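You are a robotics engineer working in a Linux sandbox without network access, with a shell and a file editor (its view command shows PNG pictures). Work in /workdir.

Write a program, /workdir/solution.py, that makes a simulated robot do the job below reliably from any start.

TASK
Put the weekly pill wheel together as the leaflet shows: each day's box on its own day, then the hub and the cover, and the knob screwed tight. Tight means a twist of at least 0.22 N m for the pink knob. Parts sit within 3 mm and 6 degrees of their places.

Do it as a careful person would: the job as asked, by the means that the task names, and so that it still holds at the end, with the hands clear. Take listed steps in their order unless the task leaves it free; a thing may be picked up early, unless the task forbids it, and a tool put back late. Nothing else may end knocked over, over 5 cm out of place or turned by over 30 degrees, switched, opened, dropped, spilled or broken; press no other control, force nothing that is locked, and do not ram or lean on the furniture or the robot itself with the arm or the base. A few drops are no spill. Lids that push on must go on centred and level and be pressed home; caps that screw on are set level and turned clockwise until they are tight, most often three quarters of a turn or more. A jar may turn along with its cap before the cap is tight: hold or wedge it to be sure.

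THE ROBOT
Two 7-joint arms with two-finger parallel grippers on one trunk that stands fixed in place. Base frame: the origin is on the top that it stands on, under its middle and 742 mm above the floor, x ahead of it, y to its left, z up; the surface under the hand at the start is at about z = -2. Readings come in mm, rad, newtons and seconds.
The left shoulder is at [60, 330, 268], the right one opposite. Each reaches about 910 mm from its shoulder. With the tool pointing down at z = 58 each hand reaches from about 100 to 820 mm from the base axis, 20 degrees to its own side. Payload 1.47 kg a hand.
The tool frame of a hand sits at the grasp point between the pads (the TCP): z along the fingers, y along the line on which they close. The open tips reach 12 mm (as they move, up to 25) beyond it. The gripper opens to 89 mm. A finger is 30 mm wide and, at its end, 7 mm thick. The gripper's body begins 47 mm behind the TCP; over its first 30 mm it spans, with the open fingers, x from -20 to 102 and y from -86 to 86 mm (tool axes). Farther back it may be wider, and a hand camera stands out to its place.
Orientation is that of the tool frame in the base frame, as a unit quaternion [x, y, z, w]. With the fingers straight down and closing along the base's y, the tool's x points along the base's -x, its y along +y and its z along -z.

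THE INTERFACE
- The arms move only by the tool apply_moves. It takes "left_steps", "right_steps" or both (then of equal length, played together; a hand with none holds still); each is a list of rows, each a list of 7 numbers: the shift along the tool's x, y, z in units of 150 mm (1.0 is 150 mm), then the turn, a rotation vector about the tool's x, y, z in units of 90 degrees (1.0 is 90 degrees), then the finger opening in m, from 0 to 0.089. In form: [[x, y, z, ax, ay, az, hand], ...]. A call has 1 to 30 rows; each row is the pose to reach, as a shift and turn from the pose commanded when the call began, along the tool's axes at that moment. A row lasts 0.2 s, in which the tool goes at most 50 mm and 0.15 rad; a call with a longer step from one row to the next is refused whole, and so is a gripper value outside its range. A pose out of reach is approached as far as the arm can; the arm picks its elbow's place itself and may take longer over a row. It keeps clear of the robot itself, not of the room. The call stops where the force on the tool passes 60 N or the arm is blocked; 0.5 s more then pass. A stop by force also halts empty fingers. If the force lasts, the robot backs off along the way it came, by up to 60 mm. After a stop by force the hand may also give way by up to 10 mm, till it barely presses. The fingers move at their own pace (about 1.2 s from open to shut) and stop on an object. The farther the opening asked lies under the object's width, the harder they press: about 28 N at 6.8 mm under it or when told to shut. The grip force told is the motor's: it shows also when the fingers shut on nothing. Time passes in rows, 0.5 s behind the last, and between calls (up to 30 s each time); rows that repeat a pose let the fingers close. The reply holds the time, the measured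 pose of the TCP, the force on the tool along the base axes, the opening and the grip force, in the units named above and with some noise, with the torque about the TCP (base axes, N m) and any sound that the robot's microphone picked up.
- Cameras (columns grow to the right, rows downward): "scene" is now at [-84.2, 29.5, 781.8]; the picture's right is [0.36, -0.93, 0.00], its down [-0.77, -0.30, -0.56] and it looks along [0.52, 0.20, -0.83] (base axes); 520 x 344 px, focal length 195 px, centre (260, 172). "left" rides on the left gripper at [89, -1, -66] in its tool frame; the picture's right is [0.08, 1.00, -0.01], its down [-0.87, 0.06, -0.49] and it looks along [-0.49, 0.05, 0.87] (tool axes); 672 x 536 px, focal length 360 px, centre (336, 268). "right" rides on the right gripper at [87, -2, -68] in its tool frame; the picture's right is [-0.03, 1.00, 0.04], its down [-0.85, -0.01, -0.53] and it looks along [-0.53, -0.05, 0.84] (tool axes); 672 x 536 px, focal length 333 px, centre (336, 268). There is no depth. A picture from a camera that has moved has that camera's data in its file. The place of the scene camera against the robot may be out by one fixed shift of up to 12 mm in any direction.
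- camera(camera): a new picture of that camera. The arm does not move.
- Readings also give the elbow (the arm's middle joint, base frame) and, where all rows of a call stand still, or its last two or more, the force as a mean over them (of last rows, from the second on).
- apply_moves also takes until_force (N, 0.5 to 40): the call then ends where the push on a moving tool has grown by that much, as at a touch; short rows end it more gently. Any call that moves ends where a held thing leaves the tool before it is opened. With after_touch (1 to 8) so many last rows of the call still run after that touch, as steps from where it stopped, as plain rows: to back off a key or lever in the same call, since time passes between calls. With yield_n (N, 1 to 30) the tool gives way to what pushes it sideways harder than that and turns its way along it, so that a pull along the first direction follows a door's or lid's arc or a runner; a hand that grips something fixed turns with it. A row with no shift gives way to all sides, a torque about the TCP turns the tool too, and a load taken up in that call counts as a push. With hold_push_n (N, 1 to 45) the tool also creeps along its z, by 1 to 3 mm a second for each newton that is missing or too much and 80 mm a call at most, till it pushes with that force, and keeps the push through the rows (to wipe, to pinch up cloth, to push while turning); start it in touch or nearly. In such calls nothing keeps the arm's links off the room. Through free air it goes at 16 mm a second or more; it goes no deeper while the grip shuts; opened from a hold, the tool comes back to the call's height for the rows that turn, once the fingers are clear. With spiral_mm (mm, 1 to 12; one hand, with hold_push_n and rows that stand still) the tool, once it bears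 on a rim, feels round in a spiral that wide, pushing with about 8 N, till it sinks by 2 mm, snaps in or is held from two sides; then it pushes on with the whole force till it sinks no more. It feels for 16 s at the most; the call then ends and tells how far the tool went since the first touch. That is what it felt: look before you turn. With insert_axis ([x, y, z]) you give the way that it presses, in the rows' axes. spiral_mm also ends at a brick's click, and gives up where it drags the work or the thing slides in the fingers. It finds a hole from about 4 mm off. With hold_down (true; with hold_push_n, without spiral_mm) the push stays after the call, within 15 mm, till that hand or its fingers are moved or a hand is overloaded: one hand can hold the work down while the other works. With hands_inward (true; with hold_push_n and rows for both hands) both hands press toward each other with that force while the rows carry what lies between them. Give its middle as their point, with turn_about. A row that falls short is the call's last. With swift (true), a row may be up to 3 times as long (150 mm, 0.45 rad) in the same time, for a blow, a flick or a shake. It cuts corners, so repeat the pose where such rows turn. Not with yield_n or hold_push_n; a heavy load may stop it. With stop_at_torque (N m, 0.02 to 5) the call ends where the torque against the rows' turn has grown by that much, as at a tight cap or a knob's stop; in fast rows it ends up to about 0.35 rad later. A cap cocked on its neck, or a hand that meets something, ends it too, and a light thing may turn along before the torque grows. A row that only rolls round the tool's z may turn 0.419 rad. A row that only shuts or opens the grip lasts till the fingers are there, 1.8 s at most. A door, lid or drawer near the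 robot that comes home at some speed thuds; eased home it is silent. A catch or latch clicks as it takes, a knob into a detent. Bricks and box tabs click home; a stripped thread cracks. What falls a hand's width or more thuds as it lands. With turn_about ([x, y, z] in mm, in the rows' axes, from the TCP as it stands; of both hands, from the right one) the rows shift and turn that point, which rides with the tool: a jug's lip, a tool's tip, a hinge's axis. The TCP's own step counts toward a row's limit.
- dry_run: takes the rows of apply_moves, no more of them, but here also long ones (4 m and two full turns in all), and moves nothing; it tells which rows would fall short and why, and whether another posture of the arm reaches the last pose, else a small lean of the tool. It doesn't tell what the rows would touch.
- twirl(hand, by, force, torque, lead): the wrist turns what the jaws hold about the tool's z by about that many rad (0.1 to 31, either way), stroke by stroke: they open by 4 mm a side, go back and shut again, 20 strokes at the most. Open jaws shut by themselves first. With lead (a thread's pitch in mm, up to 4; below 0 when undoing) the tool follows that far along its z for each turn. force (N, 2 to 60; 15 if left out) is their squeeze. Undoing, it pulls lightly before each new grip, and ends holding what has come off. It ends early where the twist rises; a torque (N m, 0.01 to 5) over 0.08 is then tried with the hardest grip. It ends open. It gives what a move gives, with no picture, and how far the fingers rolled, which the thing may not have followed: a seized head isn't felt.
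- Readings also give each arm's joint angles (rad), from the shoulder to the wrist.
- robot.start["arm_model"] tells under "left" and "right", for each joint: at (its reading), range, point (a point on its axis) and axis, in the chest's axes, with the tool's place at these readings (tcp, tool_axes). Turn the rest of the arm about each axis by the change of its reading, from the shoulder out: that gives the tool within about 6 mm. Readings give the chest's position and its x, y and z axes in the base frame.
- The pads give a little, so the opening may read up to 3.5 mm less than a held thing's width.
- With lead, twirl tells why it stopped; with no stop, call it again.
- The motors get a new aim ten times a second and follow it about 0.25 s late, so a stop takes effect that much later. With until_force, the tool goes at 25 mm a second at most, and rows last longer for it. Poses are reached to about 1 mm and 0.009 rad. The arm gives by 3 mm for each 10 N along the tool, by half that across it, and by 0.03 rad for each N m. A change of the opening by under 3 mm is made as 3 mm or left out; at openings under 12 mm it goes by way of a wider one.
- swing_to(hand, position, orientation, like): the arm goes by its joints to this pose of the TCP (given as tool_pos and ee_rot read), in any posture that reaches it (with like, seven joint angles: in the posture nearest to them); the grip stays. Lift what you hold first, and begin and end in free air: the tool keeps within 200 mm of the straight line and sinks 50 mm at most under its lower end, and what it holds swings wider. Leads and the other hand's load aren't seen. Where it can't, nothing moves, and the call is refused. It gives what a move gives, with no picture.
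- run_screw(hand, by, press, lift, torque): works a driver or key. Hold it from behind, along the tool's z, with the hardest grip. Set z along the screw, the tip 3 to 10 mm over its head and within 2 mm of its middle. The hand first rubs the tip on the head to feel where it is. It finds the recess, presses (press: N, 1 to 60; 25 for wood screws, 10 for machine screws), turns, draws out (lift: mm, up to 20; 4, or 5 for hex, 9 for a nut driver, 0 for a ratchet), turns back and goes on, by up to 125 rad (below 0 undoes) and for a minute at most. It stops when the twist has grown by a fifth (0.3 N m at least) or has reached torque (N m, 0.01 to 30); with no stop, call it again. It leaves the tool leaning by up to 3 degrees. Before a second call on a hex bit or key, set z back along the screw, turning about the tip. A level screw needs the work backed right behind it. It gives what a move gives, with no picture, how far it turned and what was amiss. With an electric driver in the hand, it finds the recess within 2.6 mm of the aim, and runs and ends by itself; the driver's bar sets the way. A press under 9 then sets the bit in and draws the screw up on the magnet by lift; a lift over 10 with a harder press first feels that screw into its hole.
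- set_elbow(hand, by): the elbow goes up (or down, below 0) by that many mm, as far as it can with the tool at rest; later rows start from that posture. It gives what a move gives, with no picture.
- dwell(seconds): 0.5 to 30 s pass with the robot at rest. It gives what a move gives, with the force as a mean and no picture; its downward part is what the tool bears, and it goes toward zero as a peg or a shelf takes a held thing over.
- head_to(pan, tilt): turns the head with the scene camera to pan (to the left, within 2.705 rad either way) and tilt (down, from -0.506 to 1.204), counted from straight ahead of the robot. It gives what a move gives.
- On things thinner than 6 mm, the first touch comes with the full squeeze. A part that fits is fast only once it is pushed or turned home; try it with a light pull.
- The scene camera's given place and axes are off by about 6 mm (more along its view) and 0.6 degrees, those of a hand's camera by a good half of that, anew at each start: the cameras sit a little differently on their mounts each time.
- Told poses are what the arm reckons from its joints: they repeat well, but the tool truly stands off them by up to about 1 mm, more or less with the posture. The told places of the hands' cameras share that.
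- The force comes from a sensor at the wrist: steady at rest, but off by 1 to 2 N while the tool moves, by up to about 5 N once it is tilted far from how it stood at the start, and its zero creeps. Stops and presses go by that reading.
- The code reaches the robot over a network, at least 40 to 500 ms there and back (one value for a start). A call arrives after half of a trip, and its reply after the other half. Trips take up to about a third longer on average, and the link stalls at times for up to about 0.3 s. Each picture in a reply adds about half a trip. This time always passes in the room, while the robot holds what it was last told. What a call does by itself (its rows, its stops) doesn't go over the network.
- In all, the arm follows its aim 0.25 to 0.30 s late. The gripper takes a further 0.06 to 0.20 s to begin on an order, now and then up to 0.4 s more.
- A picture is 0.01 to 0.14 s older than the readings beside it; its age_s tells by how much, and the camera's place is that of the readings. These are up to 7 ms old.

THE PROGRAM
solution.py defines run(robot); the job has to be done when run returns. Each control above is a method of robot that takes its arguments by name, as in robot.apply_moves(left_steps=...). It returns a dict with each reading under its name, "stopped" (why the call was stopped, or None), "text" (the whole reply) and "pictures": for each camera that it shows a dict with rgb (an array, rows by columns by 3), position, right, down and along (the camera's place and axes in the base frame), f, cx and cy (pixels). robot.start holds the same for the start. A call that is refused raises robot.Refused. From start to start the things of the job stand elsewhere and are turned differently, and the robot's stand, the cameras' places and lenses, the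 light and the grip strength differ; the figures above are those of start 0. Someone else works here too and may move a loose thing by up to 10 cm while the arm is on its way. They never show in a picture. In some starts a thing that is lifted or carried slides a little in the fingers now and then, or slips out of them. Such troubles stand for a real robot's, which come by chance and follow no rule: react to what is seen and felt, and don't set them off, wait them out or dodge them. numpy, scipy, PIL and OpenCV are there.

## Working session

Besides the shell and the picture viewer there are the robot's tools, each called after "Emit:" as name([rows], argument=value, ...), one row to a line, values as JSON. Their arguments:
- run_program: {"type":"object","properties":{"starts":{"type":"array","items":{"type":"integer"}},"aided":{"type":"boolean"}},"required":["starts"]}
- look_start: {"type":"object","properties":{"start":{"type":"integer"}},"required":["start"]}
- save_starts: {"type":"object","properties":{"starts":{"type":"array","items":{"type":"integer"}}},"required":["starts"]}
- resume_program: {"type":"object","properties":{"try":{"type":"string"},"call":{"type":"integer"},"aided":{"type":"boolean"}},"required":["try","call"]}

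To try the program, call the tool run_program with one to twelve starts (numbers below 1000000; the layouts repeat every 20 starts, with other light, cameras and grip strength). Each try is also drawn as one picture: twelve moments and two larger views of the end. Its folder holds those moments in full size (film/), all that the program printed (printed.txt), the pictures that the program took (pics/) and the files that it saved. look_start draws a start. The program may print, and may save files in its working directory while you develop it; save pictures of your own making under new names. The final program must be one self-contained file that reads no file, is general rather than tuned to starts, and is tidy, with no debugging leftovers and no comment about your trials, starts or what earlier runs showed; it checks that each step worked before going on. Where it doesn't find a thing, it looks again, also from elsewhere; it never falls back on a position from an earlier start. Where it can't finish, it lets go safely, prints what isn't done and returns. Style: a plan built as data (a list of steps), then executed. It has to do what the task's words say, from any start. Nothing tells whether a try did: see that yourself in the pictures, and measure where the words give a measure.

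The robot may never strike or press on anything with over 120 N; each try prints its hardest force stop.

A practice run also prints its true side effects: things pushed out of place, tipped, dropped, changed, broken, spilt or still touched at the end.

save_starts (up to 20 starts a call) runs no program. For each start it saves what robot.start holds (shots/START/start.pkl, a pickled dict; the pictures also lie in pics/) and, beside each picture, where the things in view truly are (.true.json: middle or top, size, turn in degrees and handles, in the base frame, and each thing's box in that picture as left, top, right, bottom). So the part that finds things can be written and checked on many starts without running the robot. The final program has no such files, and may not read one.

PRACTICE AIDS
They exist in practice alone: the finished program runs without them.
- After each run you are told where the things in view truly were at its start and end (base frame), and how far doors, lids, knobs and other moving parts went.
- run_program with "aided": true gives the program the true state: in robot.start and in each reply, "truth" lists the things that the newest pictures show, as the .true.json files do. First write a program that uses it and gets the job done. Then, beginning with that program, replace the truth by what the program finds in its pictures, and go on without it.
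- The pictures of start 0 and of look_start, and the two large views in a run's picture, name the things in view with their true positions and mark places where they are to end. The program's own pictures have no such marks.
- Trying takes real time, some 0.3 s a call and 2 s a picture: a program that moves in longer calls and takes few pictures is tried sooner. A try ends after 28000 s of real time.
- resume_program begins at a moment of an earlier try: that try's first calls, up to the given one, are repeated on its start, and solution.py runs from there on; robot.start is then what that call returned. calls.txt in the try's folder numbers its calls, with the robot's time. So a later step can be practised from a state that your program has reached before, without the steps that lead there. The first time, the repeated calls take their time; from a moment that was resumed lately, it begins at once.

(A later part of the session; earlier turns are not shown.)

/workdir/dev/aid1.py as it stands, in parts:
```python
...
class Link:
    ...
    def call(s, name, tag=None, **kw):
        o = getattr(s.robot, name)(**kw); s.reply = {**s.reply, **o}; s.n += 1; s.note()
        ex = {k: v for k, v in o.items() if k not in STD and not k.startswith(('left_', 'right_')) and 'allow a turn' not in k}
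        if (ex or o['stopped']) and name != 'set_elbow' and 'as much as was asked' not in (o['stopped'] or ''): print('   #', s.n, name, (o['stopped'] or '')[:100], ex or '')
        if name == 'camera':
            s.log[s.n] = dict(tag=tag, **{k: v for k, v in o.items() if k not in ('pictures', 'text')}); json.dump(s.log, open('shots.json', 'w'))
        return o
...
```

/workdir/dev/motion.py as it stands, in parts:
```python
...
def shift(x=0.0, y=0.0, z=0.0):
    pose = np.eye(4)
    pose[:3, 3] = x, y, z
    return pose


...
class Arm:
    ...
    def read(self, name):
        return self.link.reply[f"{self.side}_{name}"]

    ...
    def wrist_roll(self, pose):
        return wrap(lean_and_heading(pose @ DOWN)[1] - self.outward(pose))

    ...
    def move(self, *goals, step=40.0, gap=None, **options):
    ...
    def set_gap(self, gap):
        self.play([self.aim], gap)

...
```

```bash
cd /workdir && cat $(ls -d runs/* | tail -1)/printed.txt | head -13 | sed 's/, /,/g; s/\.0\b//g' | cut -c1-200
```

```text
start 273.8 [304.1,69,76] 0 F [-0.1,0,0.7] Tz 0.01 [([304,68,55],-169),([304,68,20],-134)] 38
turn 275.8 [304.1,68.5,75.8] -69 F [-0.4,0,3] Tz -0.01 [([303,69,54],122),([303,69,20],-136)] 37
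turn 277.7 [303.7,68.3,75.6] -138 F [-1.9,0.2,3] Tz 0.04 [([304,70,54],53),([304,70,20],-136)] 36
regrip 284.7 [303.9,68.5,74.8] 137 F [-0.6,0.3,0.8] Tz 0.01 [([303,68,54],53),([303,68,20],-136)] 36
turn 286.6 [304.8,69,74.4] 69 F [-1.8,-0.6,4.8] Tz 0.01 [([304,70,54],-16),([304,70,20],-137)] 35
turn 288.4 [304.4,68.1,74.2] 0 F [0.1,0.7,3.2] Tz 0.02 [([305,69,54],-85),([305,69,20],-139)] 34
turn 290.3 [304.1,68.2,74] -69 F [-0.4,1.4,3] Tz 0.01 [([305,68,53],-153),([305,68,20],-139)] 33
turn 292.2 [304.8,68.6,73.7] -138 F [-0.8,1.3,4.4] Tz 0.02 [([305,68,53],138),([305,68,20],-139)] 33
regrip 299.1 [303.9,68.3,71.8] 137 F [-0.3,0.1,0.6] Tz 0.01 [([304,69,53],138),([304,69,20],-139)] 33
turn 301 [304.7,68,71.5] 69 F [0.4,1,2.6] Tz 0.01 [([305,68,53],69),([305,68,20],-141)] 32
turn 302.9 [304.6,67.8,71.3] 0 F [0.1,0.2,3.1] Tz 0.02 [([304,68,53],1),([304,68,20],-141)] 32
turn 304.8 [304.4,67.6,71.1] -69 F [-0.1,0.3,3.7] Tz 0.03 [([304,68,53],-68),([304,68,20],-142)] 31
turn 306.8 [303.7,68,70.9] -138 F [-0.1,0.1,3.4] Tz 0.02 [([304,69,52],-137),([304,69,20],-142)] 31
```

```bash
cd /workdir && tail -2 runs/015_start36/calls.txt; cat dev/motion.py dev/aid1.py > solution.py; cat >> solution.py <<'E'
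def run(robot):
    K = Link(robot); L, R = Arm(K, 'left'), Arm(K, 'right')
    R.asked_gap = 21
    def st(tag):
        print(tag, K.reply['t'], R.read('tool_pos'), round(np.degrees(R.wrist_roll(R.pose)), 1), 'F', R.read('wrist_force'), 'Tz', R.read('torque')[2], K.T['pink knob']['foot_top_z'][0], [K.T[n]['yaw'] for n in ('pink knob', 'pill wheel dish', 'clear cover')])
    def roll(a, step=.2, **kw):
        n = int(abs(a) / step) + 1
        K.call('apply_moves', right_steps=[[0, 0, 0, 0, 0, a * (i + 1) / n / (np.pi / 2), R.asked_gap / 1000] for i in range(n)], **kw); R.aim = R.pose
        return K.reply['stopped']
    st('start')
    for j in range(14):
        stop = roll(R.wrist_roll(R.pose) + 2.4, .4, hold_push_n=8, stop_at_torque=.08); st('turn')
        if stop: break
        R.set_gap(40); R.move(shift(z=1.5) @ R.aim); roll(R.wrist_roll(R.pose) - 2.4, .4); R.set_gap(21)
    R.set_gap(40); R.move(shift(z=1.5) @ R.aim); roll(R.wrist_roll(R.pose) - 2, .4); R.set_gap(21); st('regrip')
    K.call('apply_moves', right_steps=[[0, 0, 0, 0, 0, 0, .021]] * 6, hold_push_n=18); st('press')
    for j in range(26):
        roll(.08, .1, hold_push_n=18); st('tight')
    K.call('camera', camera='right')
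E
```

```text
214 343.1 s apply_moves
215 343.3 s camera
```

Emit:
resume_program(try="014_start36", call=176, aided=true)

```text
start 36: the program ran to its end; ended at 367 s after 58 calls; force stops 0; side effects: pw knob is still touched; picture: runs/016_start36/film.png
truly, at the start (base frame, mm): pill wheel dish middle [303.0, 67.0, 20.0], turned -134.0 degrees; red day box middle [464.0, 233.0, 8.0], turned -147.0 degrees; orange day box middle [291.0, 219.0, 8.0], turned 87.0 degrees; yellow day box middle [360.0, 342.0, 8.0], turned 122.0 degrees; green day box middle [309.0, 308.0, 8.0], turned -106.0 degrees; teal day box middle [434.0, 350.0, 8.0], turned 84.0 degrees; blue day box middle [360.0, 237.0, 8.0], turned -176.0 degrees; purple day box middle [357.0, 410.0, 8.0], turned -105.0 degrees; gray hub middle [294.0, -309.0, 9.0], turned 124.0 degrees; clear cover middle [337.0, -180.0, 6.0], turned 4.0 degrees; pink knob middle [389.0, -323.0, 5.0], turned 134.0 degrees; pill wheel leaflet middle [623.0, 59.0, 124.0], turned -87.0 degrees; cover tray middle [341.0, -209.0, -3.0], turned -86.0 degrees; day box tray middle [370.0, 328.0, -3.0], turned -89.0 degrees; blue pajama top middle [324.0, 601.0, 21.0], its own corners (two of the hem, then the upper outer ends) [[348.0, 612.0, 4.0], [325.0, 620.0, -7.0], [258.0, 685.0, -7.0], [357.0, 503.0, 7.0]], the middle of its top edge [274.0, 580.0, -7.0], 22% lying open
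truly, at the end (base frame, mm): pill wheel dish middle [307.0, 73.0, 20.0], turned -131.0 degrees; red day box middle [270.0, 104.0, 9.0], turned -131.0 degrees; orange day box middle [308.0, 121.0, 9.0], turned 178.0 degrees; yellow day box middle [345.0, 101.0, 9.0], turned 126.0 degrees; green day box middle [352.0, 61.0, 9.0], turned 75.0 degrees; teal day box middle [326.0, 30.0, 9.0], turned 23.0 degrees; blue day box middle [283.0, 31.0, 9.0], turned -29.0 degrees; purple day box middle [259.0, 64.0, 9.0], turned -80.0 degrees; gray hub middle [307.0, 74.0, 9.0], turned 100.0 degrees; clear cover middle [307.0, 73.0, 27.0], turned -33.0 degrees; pink knob middle [307.0, 73.0, 50.0], turned -154.0 degrees; day box tray middle [370.0, 328.0, -3.0], turned -89.0 degrees; cover tray middle [341.0, -206.0, -3.0], turned -86.0 degrees; pill wheel leaflet middle [623.0, 59.0, 124.0], turned -87.0 degrees; blue pajama top middle [324.0, 601.0, 21.0], its own corners (two of the hem, then the upper outer ends) [[348.0, 612.0, 4.0], [325.0, 620.0, -7.0], [258.0, 685.0, -7.0], [357.0, 503.0, 7.0]], the middle of its top edge [274.0, 580.0, -7.0], 22% lying open
, 17.6] Tz 0.02 41.0 [-35.0, -131.0, -32.0]
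tight 343.3 [306.1, 71.6, 63.3] 110.0 F [-2.1, -3.4, 17.2] Tz 0.02 41.0 [-40.0, -131.0, -32.0]
tight 344.2 [306.3, 72.1, 63.2] 105.5 F [-1.0, -1.1, 18.2] Tz 0.01 41.0 [-44.0, -131.0, -33.0]
tight 345.1 [306.3, 72.1, 63.2] 101.0 F [-0.5, -0.4, 15.3] Tz 0.02 41.0 [-49.0, -131.0, -33.0]
tight 346.1 [306.3, 72.1, 63.2] 96.7 F [-0.8, -2.1, 18.0] Tz 0.03 41.0 [-53.0, -131.0, -33.0]
tight 347.0 [306.3, 72.1, 63.2] 91.9 F [-1.1, -1.8, 17.2] Tz 0.02 41.0 [-58.0, -131.0, -33.0]
tight 347.9 [306.3, 72.1, 63.1] 87.3 F [-1.5, -2.8, 19.0] Tz 0.02 41.0 [-62.0, -131.0, -33.0]
tight 348.8 [306.3, 72.1, 63.1] 83.0 F [-1.6, -1.0, 16.3] Tz 0.03 41.0 [-67.0, -131.0, -33.0]
tight 349.7 [306.3, 72.1, 63.1] 78.4 F [-1.8, -2.0, 18.9] Tz 0.03 41.0 [-71.0, -131.0, -33.0]
tight 350.6 [306.3, 72.1, 63.1] 73.5 F [-1.9, -2.0, 17.4] Tz 0.01 41.0 [-76.0, -131.0, -33.0]
tight 351.5 [306.3, 72.1, 63.1] 69.0 F [-1.3, -2.7, 19.2] Tz 0.03 41.0 [-81.0, -131.0, -33.0]
tight 352.4 [306.3, 72.1, 63.0] 64.4 F [-1.6, -1.9, 17.6] Tz 0.04 41.0 [-85.0, -131.0, -33.0]
tight 353.3 [306.3, 72.1, 63.0] 60.0 F [-2.8, -2.5, 18.9] Tz 0.03 41.0 [-90.0, -131.0, -33.0]
tight 354.2 [306.3, 72.0, 63.0] 55.2 F [-1.3, -2.0, 16.7] Tz 0.02 41.0 [-95.0, -131.0, -33.0]
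tight 355.1 [306.3, 72.0, 63.0] 50.6 F [-2.4, -2.9, 18.8] Tz 0.01 40.0 [-99.0, -131.0, -33.0]
tight 356.2 [306.2, 72.1, 63.0] 45.9 F [-1.2, -2.1, 16.4] Tz 0.03 40.0 [-104.0, -131.0, -33.0]
tight 357.1 [306.2, 72.1, 62.9] 41.7 F [-2.4, -3.5, 19.3] Tz 0.03 40.0 [-108.0, -131.0, -33.0]
tight 358.0 [306.2, 72.1, 62.9] 36.9 F [-1.8, -2.4, 17.0] Tz 0.03 40.0 [-113.0, -131.0, -33.0]
tight 358.9 [306.2, 72.1, 62.9] 32.1 F [-2.4, -3.4, 19.3] Tz 0.02 40.0 [-118.0, -131.0, -33.0]
tight 359.8 [306.3, 72.1, 62.9] 27.8 F [-2.0, -1.7, 15.9] Tz 0.02 40.0 [-122.0, -131.0, -33.0]
tight 360.8 [306.3, 72.2, 62.8] 23.4 F [-2.1, -3.5, 18.6] Tz 0.03 40.0 [-126.0, -131.0, -33.0]
tight 361.6 [306.3, 72.3, 62.8] 18.7 F [-3.1, -2.9, 18.1] Tz 0.02 40.0 [-131.0, -131.0, -33.0]
tight 362.6 [306.3, 72.3, 62.8] 14.0 F [-1.9, -2.7, 18.0] Tz 0.02 40.0 [-136.0, -131.0, -33.0]
tight 363.4 [306.3, 72.4, 62.8] 9.5 F [-2.8, -3.7, 19.0] Tz 0.02 40.0 [-140.0, -131.0, -33.0]
tight 364.3 [306.3, 72.5, 62.8] 4.8 F [-2.1, -1.7, 15.9] Tz 0.02 40.0 [-145.0, -131.0, -33.0]
tight 365.3 [306.3, 72.5, 62.7] 0.3 F [-1.8, -2.6, 18.2] Tz 0.03 40.0 [-149.0, -131.0, -33.0]
tight 366.2 [306.3, 72.5, 62.7] -4.1 F [-2.5, -2.0, 18.4] Tz 0.03 40.0 [-154.0, -131.0, -33.0]
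```

```bash
cd /workdir && cat $(ls -d runs/* | tail -1)/printed.txt | head -24 | sed 's/, /,/g; s/\.0\b//g' | cut -c1-250
```

```text
start 273.8 [304.1,69,76] 0.1 F [-0.1,0,0.7] Tz 0.01 45 [-169,-134,38]
turn 276.4 [304.6,68.8,75.6] -137.7 F [-0.9,-0.8,7.1] Tz 0.02 44 [53,-136,37]
turn 288.8 [305.7,69.4,72.6] -137.5 F [-1.4,-1.7,9.1] Tz 0.03 43 [138,-136,36]
turn 301.4 [304.8,69.4,68.7] -137.6 F [-0.5,-1.8,8.1] Tz 0.03 43 [-137,-137,36]
turn 312.8 [305.2,68.7,65.6] -137.4 F [-0.8,-0.6,7.8] Tz 0.02 42 [-52,-138,35]
turn 325.6 [304.9,68.8,62.7] -137.4 F [-0.9,-2.1,8.7] Tz 0.03 41 [32,-138,35]
   # 26 apply_moves stopped in row 4 (right hand): the torque grew by the amount asked; the commanded pose is now the me {'stopped in row 4 (right hand)': 'the torque grew by the amount asked; the commanded pose is now the measured one'}
turn 334.9 [304.8,68.8,62] 69.6 F [0.2,0.1,0.4] Tz -0.02 41 [-35,-131,-33]
regrip 340.5 [304.9,69.6,63.3] 114.9 F [-0.6,-0.1,0.5] Tz 0.02 41 [-35,-131,-32]
press 342.4 [306,71.4,63.3] 114.9 F [-2.6,-3.7,17.6] Tz 0.02 41 [-35,-131,-32]
tight 343.3 [306.1,71.6,63.3] 110 F [-2.1,-3.4,17.2] Tz 0.02 41 [-40,-131,-32]
tight 344.2 [306.3,72.1,63.2] 105.5 F [-1,-1.1,18.2] Tz 0.01 41 [-44,-131,-33]
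tight 345.1 [306.3,72.1,63.2] 101 F [-0.5,-0.4,15.3] Tz 0.02 41 [-49,-131,-33]
tight 346.1 [306.3,72.1,63.2] 96.7 F [-0.8,-2.1,18] Tz 0.03 41 [-53,-131,-33]
tight 347 [306.3,72.1,63.2] 91.9 F [-1.1,-1.8,17.2] Tz 0.02 41 [-58,-131,-33]
tight 347.9 [306.3,72.1,63.1] 87.3 F [-1.5,-2.8,19] Tz 0.02 41 [-62,-131,-33]
tight 348.8 [306.3,72.1,63.1] 83 F [-1.6,-1,16.3] Tz 0.03 41 [-67,-131,-33]
tight 349.7 [306.3,72.1,63.1] 78.4 F [-1.8,-2,18.9] Tz 0.03 41 [-71,-131,-33]
tight 350.6 [306.3,72.1,63.1] 73.5 F [-1.9,-2,17.4] Tz 0.01 41 [-76,-131,-33]
tight 351.5 [306.3,72.1,63.1] 69 F [-1.3,-2.7,19.2] Tz 0.03 41 [-81,-131,-33]
tight 352.4 [306.3,72.1,63] 64.4 F [-1.6,-1.9,17.6] Tz 0.04 41 [-85,-131,-33]
tight 353.3 [306.3,72.1,63] 60 F [-2.8,-2.5,18.9] Tz 0.03 41 [-90,-131,-33]
tight 354.2 [306.3,72,63] 55.2 F [-1.3,-2,16.7] Tz 0.02 41 [-95,-131,-33]
tight 355.1 [306.3,72,63] 50.6 F [-2.4,-2.9,18.8] Tz 0.01 40 [-99,-131,-33]
```

```bash
cd /workdir; ls; ls dev runs; cat dev/motion.py; cat dev/aid1.py
```

```text
dev
pics
runs
shots
solution.py
start0
dev:
aid1.py
aided_run.py
aided_v1.py
base.py
dist.py
m1.py
m2.py
m3.py
mont.py
motion.py
summ.py
vis0.py

runs:
002_start0
003_start0
005_start0
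006_start13
007_start13
008_start7
009_start16
010_start16
011_start5
012_start5
013_start16
014_start36
015_start36
016_start36
import numpy as np
from scipy.spatial.transform import Rotation

SHOULDER = {"left": np.array([60.0, 330.0]), "right": np.array([60.0, -330.0])}
UP = np.array([0.0, 0.0, 1.0])


def shift(x=0.0, y=0.0, z=0.0):
    pose = np.eye(4)
    pose[:3, 3] = x, y, z
    return pose


def turn(x=0.0, y=0.0, z=0.0):
    pose = np.eye(4)
    pose[:3, :3] = Rotation.from_rotvec([x, y, z]).as_matrix()
    return pose


def rotvec(pose):
    return Rotation.from_matrix(pose[:3, :3]).as_rotvec()


def wrap(angle):
    return (angle + np.pi) % (2 * np.pi) - np.pi


def bearing(vector):
    return np.arctan2(vector[1], vector[0])


inv = np.linalg.inv
norm = np.linalg.norm
DOWN = turn(x=np.pi)


def lean_and_heading(pose):
    """Split a turn into a lean of its z axis (rotation vector) and a heading about it."""
    axis = np.cross(UP, pose[:3, 2])
    lean = axis / max(norm(axis), 1e-9) * np.arccos(np.clip(pose[2, 2], -1, 1))
    return lean, bearing((turn(*-lean) @ pose)[:3, 0])


def hand_pose(x, y, z, heading):
    """Fingers straight down, the hand's camera standing out toward heading."""
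    return shift(x, y, z) @ turn(z=heading) @ DOWN


def tip_reach(gap):
    """How far the finger tips stand beyond the TCP; they swing on 55 mm links."""
    return np.sqrt(55.0 ** 2 - (gap / 2 - 9.0) ** 2) - 30.0


class Arm:
    def __init__(self, link, side):
        self.link, self.side = link, side
        self.aim = self.pose
        self.asked_gap = min(self.read("finger_gap"), 89.0)

    def read(self, name):
        return self.link.reply[f"{self.side}_{name}"]

    @property
    def pose(self):
        return shift(*self.read("tool_pos")) @ turn(*Rotation.from_quat(self.read("ee_rot")).as_rotvec())

    def outward(self, pose):
        return bearing(pose[:2, 3] - SHOULDER[self.side])

    def wrist_roll(self, pose):
        return wrap(lean_and_heading(pose @ DOWN)[1] - self.outward(pose))

    def play(self, poses, gap=None, **options):
        if gap is not None:
            self.asked_gap = float(np.clip(gap, 0, 89))
        steps = [inv(self.aim) @ pose for pose in poses]
        rows = [np.r_[s[:3, 3] / 150, rotvec(s) / (np.pi / 2), self.asked_gap / 1000].tolist() for s in steps]
        reply = self.link.call("apply_moves", **{f"{self.side}_steps": rows}, **options)
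        miss = inv(poses[-1]) @ self.pose
        arrived = not reply["stopped"] and norm(miss[:3, 3]) < 3 and norm(rotvec(miss)) < 0.03
        self.aim = poses[-1] @ shift(*0.25 * miss[:3, 3]) @ turn(*0.25 * rotvec(miss)) if arrived else self.pose
        return arrived

    def move(self, *goals, step=40.0, gap=None, **options):
        path, start = [], self.aim
        for goal in goals:
            (lean0, _), (lean1, _) = lean_and_heading(start @ DOWN), lean_and_heading(goal @ DOWN)
            a = np.r_[start[:3, 3], lean0, self.outward(start) + self.wrist_roll(start)]
            b = np.r_[goal[:3, 3], lean1, self.outward(goal) + self.wrist_roll(goal)]
            count = int(max(norm((b - a)[:3]) / step, (norm((b - a)[3:6]) + abs(b[6] - a[6])) / 0.14)) + 1
            path += [shift(*q[:3]) @ turn(*q[3:6]) @ turn(z=q[6]) @ DOWN for q in np.linspace(a, b, count + 1)[1:]]
            start = goal
        return all(self.play(path[i:i + 21], gap, **options) for i in range(0, len(path), 21))

    def set_gap(self, gap):
        self.play([self.aim], gap)

    def swing(self, goal):
        hand = 1 if self.side == "right" else -1
        like = [hand * self.outward(goal), -0.1, 0, 2.4, 0, 1.0, -hand * self.wrist_roll(goal)]
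        self.link.call("swing_to", hand=self.side, position=goal[:3, 3].tolist(),
                       orientation=Rotation.from_matrix(goal[:3, :3]).as_quat().tolist(), like=[float(q) for q in like])
        self.aim = self.pose
import json
DAYS = ["red", "orange", "yellow", "green", "teal", "blue", "purple"]
STD = {'taken', 'stopped', 'text', 't', 'truth', 'pictures', 'arm_model', 'chest position', 'chest axes', 'head pan, tilt'}
class Link:
    def __init__(s, robot): s.robot, s.reply, s.n, s.T, s.log = robot, robot.start, 0, {}, {}; s.note()
    def note(s):
        for x in s.reply.get('truth', []): s.T[x['name']] = x
    def call(s, name, tag=None, **kw):
        o = getattr(s.robot, name)(**kw); s.reply = {**s.reply, **o}; s.n += 1; s.note()
        ex = {k: v for k, v in o.items() if k not in STD and not k.startswith(('left_', 'right_')) and 'allow a turn' not in k}
        if (ex or o['stopped']) and name != 'set_elbow' and 'as much as was asked' not in (o['stopped'] or ''): print('   #', s.n, name, (o['stopped'] or '')[:100], ex or '')
        if name == 'camera':
            s.log[s.n] = dict(tag=tag, **{k: v for k, v in o.items() if k not in ('pictures', 'text')}); json.dump(s.log, open('shots.json', 'w'))
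        return o
    def pose(s, name):
        x = s.T[name]; return shift(*x['centre'][:2], x['foot_top_z'][0]) @ turn(z=np.radians(x['yaw'] - 90))
def say(A, tag):
    print(A.link.n, tag, A.read('tool_pos'), 'F', A.read('wrist_force'), 'T', A.read('torque'), 'gap', A.read('finger_gap'), A.read('gripper_force'), 'elb', np.round(A.read('elbow')))
```

```bash
cd /workdir; cat dev/aided_run.py; echo ------; tail -n 80 solution.py; echo -----; cat dev/vis0.py; cat dev/m1.py; cat dev/mont.py
```

```text
def run(robot):
    K = Link(robot); L, R = Arm(K, 'left'), Arm(K, 'right')
    def snap(A, tag): K.call('camera', camera=A.side, tag=tag)
    def swing(A, goal):
        t = K.reply['t']; A.swing(goal); print('swing', round(K.reply['t'] - t, 1), (A.pose - goal)[:3, 3].round(1), A.read('joint angles'))
    s = K.T['pill wheel dish']['size'][0] / 156
    for A, y in ((L, 230), (R, -170)):
        A.move(shift(z=max(0, 330 - A.aim[2, 3])) @ A.aim)
    for A, y in ((R, -220), (L, 230)):
        swing(A, hand_pose(390, y, 330, 0)); snap(A, 'survey')
    def dish(): return K.pose('pill wheel dish')
    def calib(A):
        d = dish(); o = A.outward(d)
        for r, z in ((-2.1, 130), (0, 170), (2.1, 130)):
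            swing(A, shift(*d[:3, 3]) @ turn(z=o + r) @ shift(-30, 0, z) @ DOWN); snap(A, 'calib')
    def transfer(A, name, w, h, depth, off, target, hover, opening, release=True):
        G = [shift(0, off, h - depth + tip_reach(w)) @ turn(z=a) @ DOWN for a in (np.pi / 2, -np.pi / 2)]
        def part():
            p = K.pose(name)
            return p if 'box' in name else shift(*p[:3, 3]) @ turn(z=A.outward(p) - np.pi / 2)
        def goal():
            p = dish() @ target
            return p if 'box' in name else shift(*p[:3, 3]) @ turn(z=A.outward(p) - np.pi / 2)
        g = min(G, key=lambda g: max(abs(A.wrist_roll(part() @ g)), abs(A.wrist_roll(goal() @ g))))
        swing(A, shift(z=100) @ part() @ g)
        for i in range(3):
            p = part(); A.move(shift(z=45) @ p @ g, gap=89); snap(A, 'pre ' + name)
            if norm(p - part()) < 3: break
        A.move(shift(z=depth + 5) @ p @ g, gap=w + 8); A.set_gap(w + 8)
        A.move(p @ g, step=5, until_force=4); A.set_gap(w - 8); say(A, 'grip ' + name)
        over = shift(z=hover) @ goal() @ g
        high = dish()[2, 3] + 60 * s + 8 + g[2, 3]
        A.move(shift(z=high - A.aim[2, 3]) @ A.aim, shift(z=high - over[2, 3]) @ over, step=30); say(A, 'carried')
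        A.move(over); snap(A, 'held ' + name); print('   held', K.T[name]['centre'], K.T[name]['yaw'], K.T[name]['tilt'], (A.pose @ inv(g))[:3, 3].round(1))
        e = (K.pose(name) - A.pose @ inv(g))[:3, 3]
        if norm(e) > 1.5: print('SLID', e); g = inv(shift(*e) @ A.pose @ inv(g)) @ A.pose; A.move(shift(z=hover) @ goal() @ g)
        A.move(shift(z=-3) @ goal() @ g, step=3, until_force=3); say(A, 'down'); print('   above seat', round(A.pose[2, 3] - (goal() @ g)[2, 3], 1))
        if not release: return
        A.set_gap(w + opening); say(A, 'open')
        A.move(shift(z=dish()[2, 3] + 135 - A.aim[2, 3]) @ A.aim, step=20); A.set_gap(89); snap(A, 'placed ' + name)
        print('   placed', (inv(dish() @ target) @ K.pose(name))[:3, 3].round(1), K.T[name]['tilt'], 'dish', K.T['pill wheel dish']['centre'], K.T['pill wheel dish']['yaw'])
    R.move(hand_pose(380, -380, 300, 0))
    calib(L)
    for k in (3, 2, 1, 0, 6, 5, 4):
        transfer(L, DAYS[k] + ' day box', 46.2 * s, 27 * s, 8 if k == 4 else 13, 0 if k in (3, 4) else 4.5, turn(z=-k * 2 * np.pi / 7) @ shift(50.6 * s, 0, 5 * s), 27 * s + 5, 4)
    L.move(hand_pose(350, 330, 250, 0))
    calib(R)
    transfer(R, 'gray hub', 26 * s, 28 * s, 9, 0, shift(z=5 * s), 55 * s + 5, 2)
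    transfer(R, 'clear cover', 38 * s, 22 * s, 10 * s, 0, shift(z=27 * s), 33 * s + 3, 8)
    transfer(R, 'pink knob', 32 * s, 21 * s, 16 * s, 0, shift(z=49 * s), 11 * s + 5, 8, release=False)
    snap(R, 'knob on')
------
        return self.link.reply[f"{self.side}_{name}"]

    @property
    def pose(self):
        return shift(*self.read("tool_pos")) @ turn(*Rotation.from_quat(self.read("ee_rot")).as_rotvec())

    def outward(self, pose):
        return bearing(pose[:2, 3] - SHOULDER[self.side])

    def wrist_roll(self, pose):
        return wrap(lean_and_heading(pose @ DOWN)[1] - self.outward(pose))

    def play(self, poses, gap=None, **options):
        if gap is not None:
            self.asked_gap = float(np.clip(gap, 0, 89))
        steps = [inv(self.aim) @ pose for pose in poses]
        rows = [np.r_[s[:3, 3] / 150, rotvec(s) / (np.pi / 2), self.asked_gap / 1000].tolist() for s in steps]
        reply = self.link.call("apply_moves", **{f"{self.side}_steps": rows}, **options)
        miss = inv(poses[-1]) @ self.pose
        arrived = not reply["stopped"] and norm(miss[:3, 3]) < 3 and norm(rotvec(miss)) < 0.03
        self.aim = poses[-1] @ shift(*0.25 * miss[:3, 3]) @ turn(*0.25 * rotvec(miss)) if arrived else self.pose
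        return arrived

    def move(self, *goals, step=40.0, gap=None, **options):
        path, start = [], self.aim
        for goal in goals:
            (lean0, _), (lean1, _) = lean_and_heading(start @ DOWN), lean_and_heading(goal @ DOWN)
            a = np.r_[start[:3, 3], lean0, self.outward(start) + self.wrist_roll(start)]
            b = np.r_[goal[:3, 3], lean1, self.outward(goal) + self.wrist_roll(goal)]
            count = int(max(norm((b - a)[:3]) / step, (norm((b - a)[3:6]) + abs(b[6] - a[6])) / 0.14)) + 1
            path += [shift(*q[:3]) @ turn(*q[3:6]) @ turn(z=q[6]) @ DOWN for q in np.linspace(a, b, count + 1)[1:]]
            start = goal
        return all(self.play(path[i:i + 21], gap, **options) for i in range(0, len(path), 21))

    def set_gap(self, gap):
        self.play([self.aim], gap)

    def swing(self, goal):
        hand = 1 if self.side == "right" else -1
        like = [hand * self.outward(goal), -0.1, 0, 2.4, 0, 1.0, -hand * self.wrist_roll(goal)]
        self.link.call("swing_to", hand=self.side, position=goal[:3, 3].tolist(),
                       orientation=Rotation.from_matrix(goal[:3, :3]).as_quat().tolist(), like=[float(q) for q in like])
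        self.aim = self.pose
import json
DAYS = ["red", "orange", "yellow", "green", "teal", "blue", "purple"]
STD = {'taken', 'stopped', 'text', 't', 'truth', 'pictures', 'arm_model', 'chest position', 'chest axes', 'head pan, tilt'}
class Link:
    def __init__(s, robot): s.robot, s.reply, s.n, s.T, s.log = robot, robot.start, 0, {}, {}; s.note()
    def note(s):
        for x in s.reply.get('truth', []): s.T[x['name']] = x
    def call(s, name, tag=None, **kw):
        o = getattr(s.robot, name)(**kw); s.reply = {**s.reply, **o}; s.n += 1; s.note()
        ex = {k: v for k, v in o.items() if k not in STD and not k.startswith(('left_', 'right_')) and 'allow a turn' not in k}
        if (ex or o['stopped']) and name != 'set_elbow' and 'as much as was asked' not in (o['stopped'] or ''): print('   #', s.n, name, (o['stopped'] or '')[:100], ex or '')
        if name == 'camera':
            s.log[s.n] = dict(tag=tag, **{k: v for k, v in o.items() if k not in ('pictures', 'text')}); json.dump(s.log, open('shots.json', 'w'))
        return o
    def pose(s, name):
        x = s.T[name]; return shift(*x['centre'][:2], x['foot_top_z'][0]) @ turn(z=np.radians(x['yaw'] - 90))
def say(A, tag):
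    print(A.link.n, tag, A.read('tool_pos'), 'F', A.read('wrist_force'), 'T', A.read('torque'), 'gap', A.read('finger_gap'), A.read('gripper_force'), 'elb', np.round(A.read('elbow')))
def run(robot):
    K = Link(robot); L, R = Arm(K, 'left'), Arm(K, 'right')
    R.asked_gap = 21
    def st(tag):
        print(tag, K.reply['t'], R.read('tool_pos'), round(np.degrees(R.wrist_roll(R.pose)), 1), 'F', R.read('wrist_force'), 'Tz', R.read('torque')[2], K.T['pink knob']['foot_top_z'][0], [K.T[n]['yaw'] for n in ('pink knob', 'pill wheel dish', 'clear cover')])
    def roll(a, step=.2, **kw):
        n = int(abs(a) / step) + 1
        K.call('apply_moves', right_steps=[[0, 0, 0, 0, 0, a * (i + 1) / n / (np.pi / 2), R.asked_gap / 1000] for i in range(n)], **kw); R.aim = R.pose
        return K.reply['stopped']
    st('start')
    for j in range(14):
        stop = roll(R.wrist_roll(R.pose) + 2.4, .4, hold_push_n=8, stop_at_torque=.08); st('turn')
        if stop: break
        R.set_gap(40); R.move(shift(z=1.5) @ R.aim); roll(R.wrist_roll(R.pose) - 2.4, .4); R.set_gap(21)
    R.set_gap(40); R.move(shift(z=1.5) @ R.aim); roll(R.wrist_roll(R.pose) - 2, .4); R.set_gap(21); st('regrip')
    K.call('apply_moves', right_steps=[[0, 0, 0, 0, 0, 0, .021]] * 6, hold_push_n=18); st('press')
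    for j in range(26):
        roll(.08, .1, hold_push_n=18); st('tight')
    K.call('camera', camera='right')
-----
import pickle, numpy as np, cv2
from scipy.spatial.transform import Rotation as Rot
from scipy.optimize import least_squares
from scipy.ndimage import map_coordinates
class V:
    def __init__(s, f):
        d = pickle.load(open(f, 'rb')); s.name, c = list(d['pictures'].items())[0]
        s.rgb = c['rgb']; s.p0 = np.array(c['position']); s.R0 = Rot.from_matrix(np.array([c['right'], c['down'], c['along']]).T).as_matrix()
        s.f, s.c = c['f'], np.array([c['cx'], c['cy']]); s.set(np.zeros(6)); s.d = d
        s.img = s.rgb.astype(np.float32)
    def set(s, e):
        s.p = s.p0 + s.R0 @ e[:3]; s.R = s.R0 @ Rot.from_rotvec(e[3:6] / 100).as_matrix()
        s.k = e[6] / 100 if len(e) > 6 else 0; s.ff = s.f * (1 + (e[7] / 100 if len(e) > 7 else 0))
    def proj(s, P):
        q = (P - s.p) @ s.R; u = q[..., :2] / q[..., 2:]
        u = u * (1 + s.k * (u ** 2).sum(-1, keepdims=True))
        return u * s.ff + s.c - 0.5
    def samp(s, uv):
        return np.stack([map_coordinates(s.img[..., k], [uv[..., 1], uv[..., 0]], order=1, cval=0) for k in range(3)], -1)
    def rect(s, c, half, ppm, yaw=0):
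        a = np.arange(-half, half, 1 / ppm); X, Y = np.meshgrid(a, -a)
        P = Rot.from_euler('z', yaw).apply(np.stack([X, Y, 0 * X], -1).reshape(-1, 3)).reshape(*X.shape, 3) + c
        return s.samp(s.proj(P)).astype(np.uint8)
from vis0 import *
import sys
W=eval(sys.argv[1])
D='/workdir/runs/003_start0/'
names=['Ld0','Ld70','Ld140','Ld210','Ld280','Lds280','Ldt200','Rd0','Rd90','Rd180','Rd270']
vs=[V(D+n+'.pkl') for n in names]
# params: x,y,z,yaw, ri, ro, ang half, offset ; cams
def model(p):
    x,y,z,yaw,ri,ro,ha,off=p[:8]
    P=[];N=[];K=[]
    for k in range(7):
        a0=yaw-k*2*np.pi/7
        for r,sg,n in((ri,-1,5),(ro,1,12)):
            for a in np.linspace(-.27,.27,n):
                u=np.array([np.cos(a0+a),np.sin(a0+a),0]);u0=np.array([np.cos(a0),np.sin(a0),0]);P.append(r*u if sg>0 else r*u0+a*25*np.cross([0,0,1],u0));N.append(u if sg>0 else -u0);K.append(a0)
        for sg in(-1,1):
            a=a0+sg*ha;u=np.array([np.cos(a),np.sin(a),0]);n=sg*np.array([-u[1],u[0],0])
            for r in np.linspace(37,73,10): P.append(r*u-off*n);N.append(n);K.append(a0)
    return np.array(P)+[x,y,z],np.array(N),np.array(K)
p=np.r_[255,46,1,np.radians(-181),34,77,np.pi/7,4,np.zeros(16)]
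def setc(p):
    for v in vs: v.set(p[8:16] if v.name=='left' else p[16:24])
for it,w in enumerate([4,4,3,3,2,1.5,1.5,1]):
    setc(p);P,N,K=model(p);obs=[]
    for v in vs:
        Q=P+N*1.5;Q=Q+(v.p-Q)*(10/(v.p[2]-p[2]))-np.r_[p[:2],0]
        r=np.hypot(Q[:,0],Q[:,1]);a=np.abs((np.arctan2(Q[:,1],Q[:,0])-K+np.pi)%(2*np.pi)-np.pi)
        ok=(r>27)&(r<81)&(r*np.sin(np.pi/7-a)>1)
        t=np.linspace(-w,w,41);uv=v.proj(P[:,None]+N[:,None]*t[None,:,None]);c=v.samp(uv)
        ok&=(uv.min((1,2))>2)&(uv[...,0].max(1)<669)&(uv[...,1].max(1)<533)&(c.max(-1).min(1)>60)
        ch=(c.max(-1)-c.min(-1))/(c.max(-1)+1) if w>2 else -c.min(-1)
        g=-np.gradient(cv2.GaussianBlur(ch,(0,1),2),axis=1);i=g.argmax(1);ok&=(i>1)&(i<39)
        j=np.arange(len(P));i=np.clip(i,1,39);a,b,cc=g[j,i-1],g[j,i],g[j,i+1];tt=t[i]+(t[1]-t[0])*.5*(a-cc)/(a-2*b+cc-1e-9)
        m=v.proj(P+N*tt[:,None]);T=np.cross(N,[0,0,1]);d=v.proj(P+T*.1)-v.proj(P);n=np.stack([d[:,1],-d[:,0]],1);n/=np.linalg.norm(n,axis=1)[:,None]
        obs.append((ok,m[ok],n[ok]))
    def res(p,split=False):
        setc(p);P,_,_=model(p)
        r=[((v.proj(P[ok])-m)*n).sum(1) for v,(ok,m,n) in zip(vs,obs)]
        return r if split else np.concatenate(r+[p[8:]*np.array(W*2)])
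    p=least_squares(res,p,loss='soft_l1',f_scale=.3,x_scale='jac').x
print(w,[(len(r),round(float(np.median(abs(r))),2)) for r in res(p,True)])
np.set_printoptions(suppress=True,precision=2)
print(p[:8],np.degrees(p[[3,6]]));print(p[8:16],p[16:])
np.save('/tmp/p.npy',p)
setc(p)
cv2.imwrite('/tmp/a.png',np.hstack([vs[6].rect(np.r_[p[:2],p[2]+9],90,5,p[3]),vs[1].rect(np.r_[p[:2],p[2]+9],90,5,p[3])])[...,::-1])
import sys,pickle,numpy as np
from PIL import Image
# usage: mont.py out scale cols files...
out,sc,cols=sys.argv[1],float(sys.argv[2]),int(sys.argv[3])
ims=[]
for f in sys.argv[4:]:
    crop=None
    if '@' in f: f,c=f.split('@'); crop=tuple(map(int,c.split(',')))
    if f.endswith('.pkl'):
        d=pickle.load(open(f,'rb')); d=list(d['pictures'].values())[0] if 'pictures' in d else d
        im=Image.fromarray(d['rgb'])
    else: im=Image.open(f).convert('RGB')
    if crop: im=im.crop(crop)
    if sc<0: im=im.rotate(180)
    ims.append(im.resize((int(im.width*abs(sc)),int(im.height*abs(sc))),Image.LANCZOS))
w=max(i.width for i in ims);h=max(i.height for i in ims)
W=Image.new('RGB',(w*cols,h*((len(ims)+cols-1)//cols)))
for k,i in enumerate(ims): W.paste(i,(w*(k%cols),h*(k//cols)))
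W.save(out)
```

```bash
cd /workdir; tail -n 12 runs/014_start36/printed.txt | cut -c1-250; head -n 12 runs/016_start36/printed.txt | cut -c1-250; python3 - <<'E'
import json
d=json.load(open('runs/014_start36/shots.json'))
k=list(d)[-1]
for x in d[k]['truth']: print(x)
E
```

```text
   held [304.0, 67.0, 61.0] 39.0 0 [304.3  67.3  50.5]
160 down [304.4, 67.8, 59.9] F [-0.7, 0.1, 0.6] T [-0.03, -0.09, 0.01] gap 34.9 26.5 elb [ 143. -234.  537.]
   above seat 7.3
161 open [304.2, 67.3, 59.9] F [-0.7, 0.6, 0.2] T [-0.08, -0.1, 0.01] gap 44.0 0.0 elb [ 143. -233.  537.]
   placed [ 0.  -0.  -4.1] 5 dish [304.0, 67.0, 20.0] -134.0
swing 2.0 [-1.1 -0.7 -0.6] [0.021, -0.323, -0.003, 2.693, 0.003, 0.77, -0.002]
171 grip pink knob [389.9, -323.4, 26.7] F [-1.1, 0.2, 3.8] T [-0.1, -0.08, 0.0] gap 29.5 26.8 elb [ 112. -329.  561.]
172 carried [302.8, 67.6, 84.3] F [-1.0, 0.4, 0.0] T [-0.07, -0.14, 0.0] gap 29.5 27.3 elb [ 143. -250.  543.]
   held [302.0, 66.0, 59.0] -169.0 0 [302.8  67.2  51.8]
SLID [-0.79773605 -1.24253516 -1.76713303]
176 down [304.0, 68.9, 76.1] F [-0.1, 0.0, 0.7] T [0.02, -0.12, 0.01] gap 29.5 26.6 elb [ 148. -247.  540.]
   above seat 7.4
start 273.8 [304.1, 69.0, 76.0] 0.1 F [-0.1, 0.0, 0.7] Tz 0.01 45.0 [-169.0, -134.0, 38.0]
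turn 276.4 [304.6, 68.8, 75.6] -137.7 F [-0.9, -0.8, 7.1] Tz 0.02 44.0 [53.0, -136.0, 37.0]
turn 288.8 [305.7, 69.4, 72.6] -137.5 F [-1.4, -1.7, 9.1] Tz 0.03 43.0 [138.0, -136.0, 36.0]
turn 301.4 [304.8, 69.4, 68.7] -137.6 F [-0.5, -1.8, 8.1] Tz 0.03 43.0 [-137.0, -137.0, 36.0]
turn 312.8 [305.2, 68.7, 65.6] -137.4 F [-0.8, -0.6, 7.8] Tz 0.02 42.0 [-52.0, -138.0, 35.0]
turn 325.6 [304.9, 68.8, 62.7] -137.4 F [-0.9, -2.1, 8.7] Tz 0.03 41.0 [32.0, -138.0, 35.0]
   # 26 apply_moves stopped in row 4 (right hand): the torque grew by the amount asked; the commanded pose is now the me {'stopped in row 4 (right hand)': 'the torque grew by the amount asked; the commanded pose is now the measured one'}
turn 334.9 [304.8, 68.8, 62.0] 69.6 F [0.2, 0.1, 0.4] Tz -0.02 41.0 [-35.0, -131.0, -33.0]
regrip 340.5 [304.9, 69.6, 63.3] 114.9 F [-0.6, -0.1, 0.5] Tz 0.02 41.0 [-35.0, -131.0, -32.0]
press 342.4 [306.0, 71.4, 63.3] 114.9 F [-2.6, -3.7, 17.6] Tz 0.02 41.0 [-35.0, -131.0, -32.0]
tight 343.3 [306.1, 71.6, 63.3] 110.0 F [-2.1, -3.4, 17.2] Tz 0.02 41.0 [-40.0, -131.0, -32.0]
tight 344.2 [306.3, 72.1, 63.2] 105.5 F [-1.0, -1.1, 18.2] Tz 0.01 41.0 [-44.0, -131.0, -33.0]
{'name': 'pill wheel dish', 'centre': [304.0, 68.0, 20.0], 'size': [145.0, 145.0, 56.0], 'yaw': -134.0, 'tilt': 0, 'foot_top_z': [-8.0, 47.0]}
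{'name': 'red day box', 'centre': [269.0, 101.0, 9.0], 'size': [57.0, 43.0, 25.0], 'yaw': -134.0, 'tilt': 0, 'foot_top_z': [-4.0, 21.0]}
{'name': 'orange day box', 'centre': [308.0, 116.0, 9.0], 'size': [57.0, 43.0, 25.0], 'yaw': 174.0, 'tilt': 0, 'foot_top_z': [-4.0, 21.0]}
{'name': 'yellow day box', 'centre': [343.0, 93.0, 9.0], 'size': [57.0, 43.0, 25.0], 'yaw': 122.0, 'tilt': 0, 'foot_top_z': [-4.0, 21.0]}
{'name': 'green day box', 'centre': [347.0, 53.0, 9.0], 'size': [57.0, 43.0, 25.0], 'yaw': 71.0, 'tilt': 0, 'foot_top_z': [-4.0, 21.0]}
{'name': 'teal day box', 'centre': [320.0, 24.0, 9.0], 'size': [57.0, 43.0, 25.0], 'yaw': 20.0, 'tilt': 0, 'foot_top_z': [-4.0, 21.0]}
{'name': 'blue day box', 'centre': [278.0, 28.0, 9.0], 'size': [57.0, 43.0, 25.0], 'yaw': -31.0, 'tilt': 0, 'foot_top_z': [-4.0, 21.0]}
{'name': 'purple day box', 'centre': [256.0, 61.0, 9.0], 'size': [57.0, 43.0, 25.0], 'yaw': -83.0, 'tilt': 0, 'foot_top_z': [-4.0, 21.0]}
{'name': 'gray hub', 'centre': [303.0, 69.0, 9.0], 'size': [24.0, 24.0, 26.0], 'yaw': 170.0, 'tilt': 0, 'foot_top_z': [-4.0, 22.0]}
{'name': 'clear cover', 'centre': [304.0, 68.0, 27.0], 'size': [145.0, 145.0, 20.0], 'yaw': 38.0, 'tilt': 0, 'foot_top_z': [17.0, 37.0]}
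{'name': 'pink knob', 'centre': [304.0, 68.0, 55.0], 'size': [30.0, 30.0, 20.0], 'yaw': -169.0, 'tilt': 0, 'foot_top_z': [45.0, 64.0]}
{'name': 'day box tray', 'centre': [370.0, 328.0, -3.0], 'size': [299.0, 241.0, 10.0], 'yaw': -89.0, 'tilt': 0, 'foot_top_z': [-8.0, 2.0]}
{'name': 'cover tray', 'centre': [341.0, -206.0, -3.0], 'size': [289.0, 194.0, 11.0], 'yaw': -86.0, 'tilt': 0, 'foot_top_z': [-8.0, 3.0]}
{'name': 'pill wheel leaflet', 'centre': [623.0, 59.0, 124.0], 'size': [420.0, 193.0, 265.0], 'yaw': -87.0, 'tilt': 0, 'foot_top_z': [-8.0, 257.0]}
{'name': 'blue pajama top', 'centre': [324.0, 601.0, 21.0], 'corners': [[228.0, 550.0, -7.0], [380.0, 507.0, 1.0], [423.0, 616.0, 52.0], [245.0, 703.0, -7.0]], 'top_z': 92.0, 'own_corners': [[348.0, 612.0, 4.0], [325.0, 620.0, -7.0], [258.0, 685.0, -7.0], [357.0, 503.0, 7.0]], 'lies_open': 0.22, 'neck': [274.0, 580.0, -7.0]}
```

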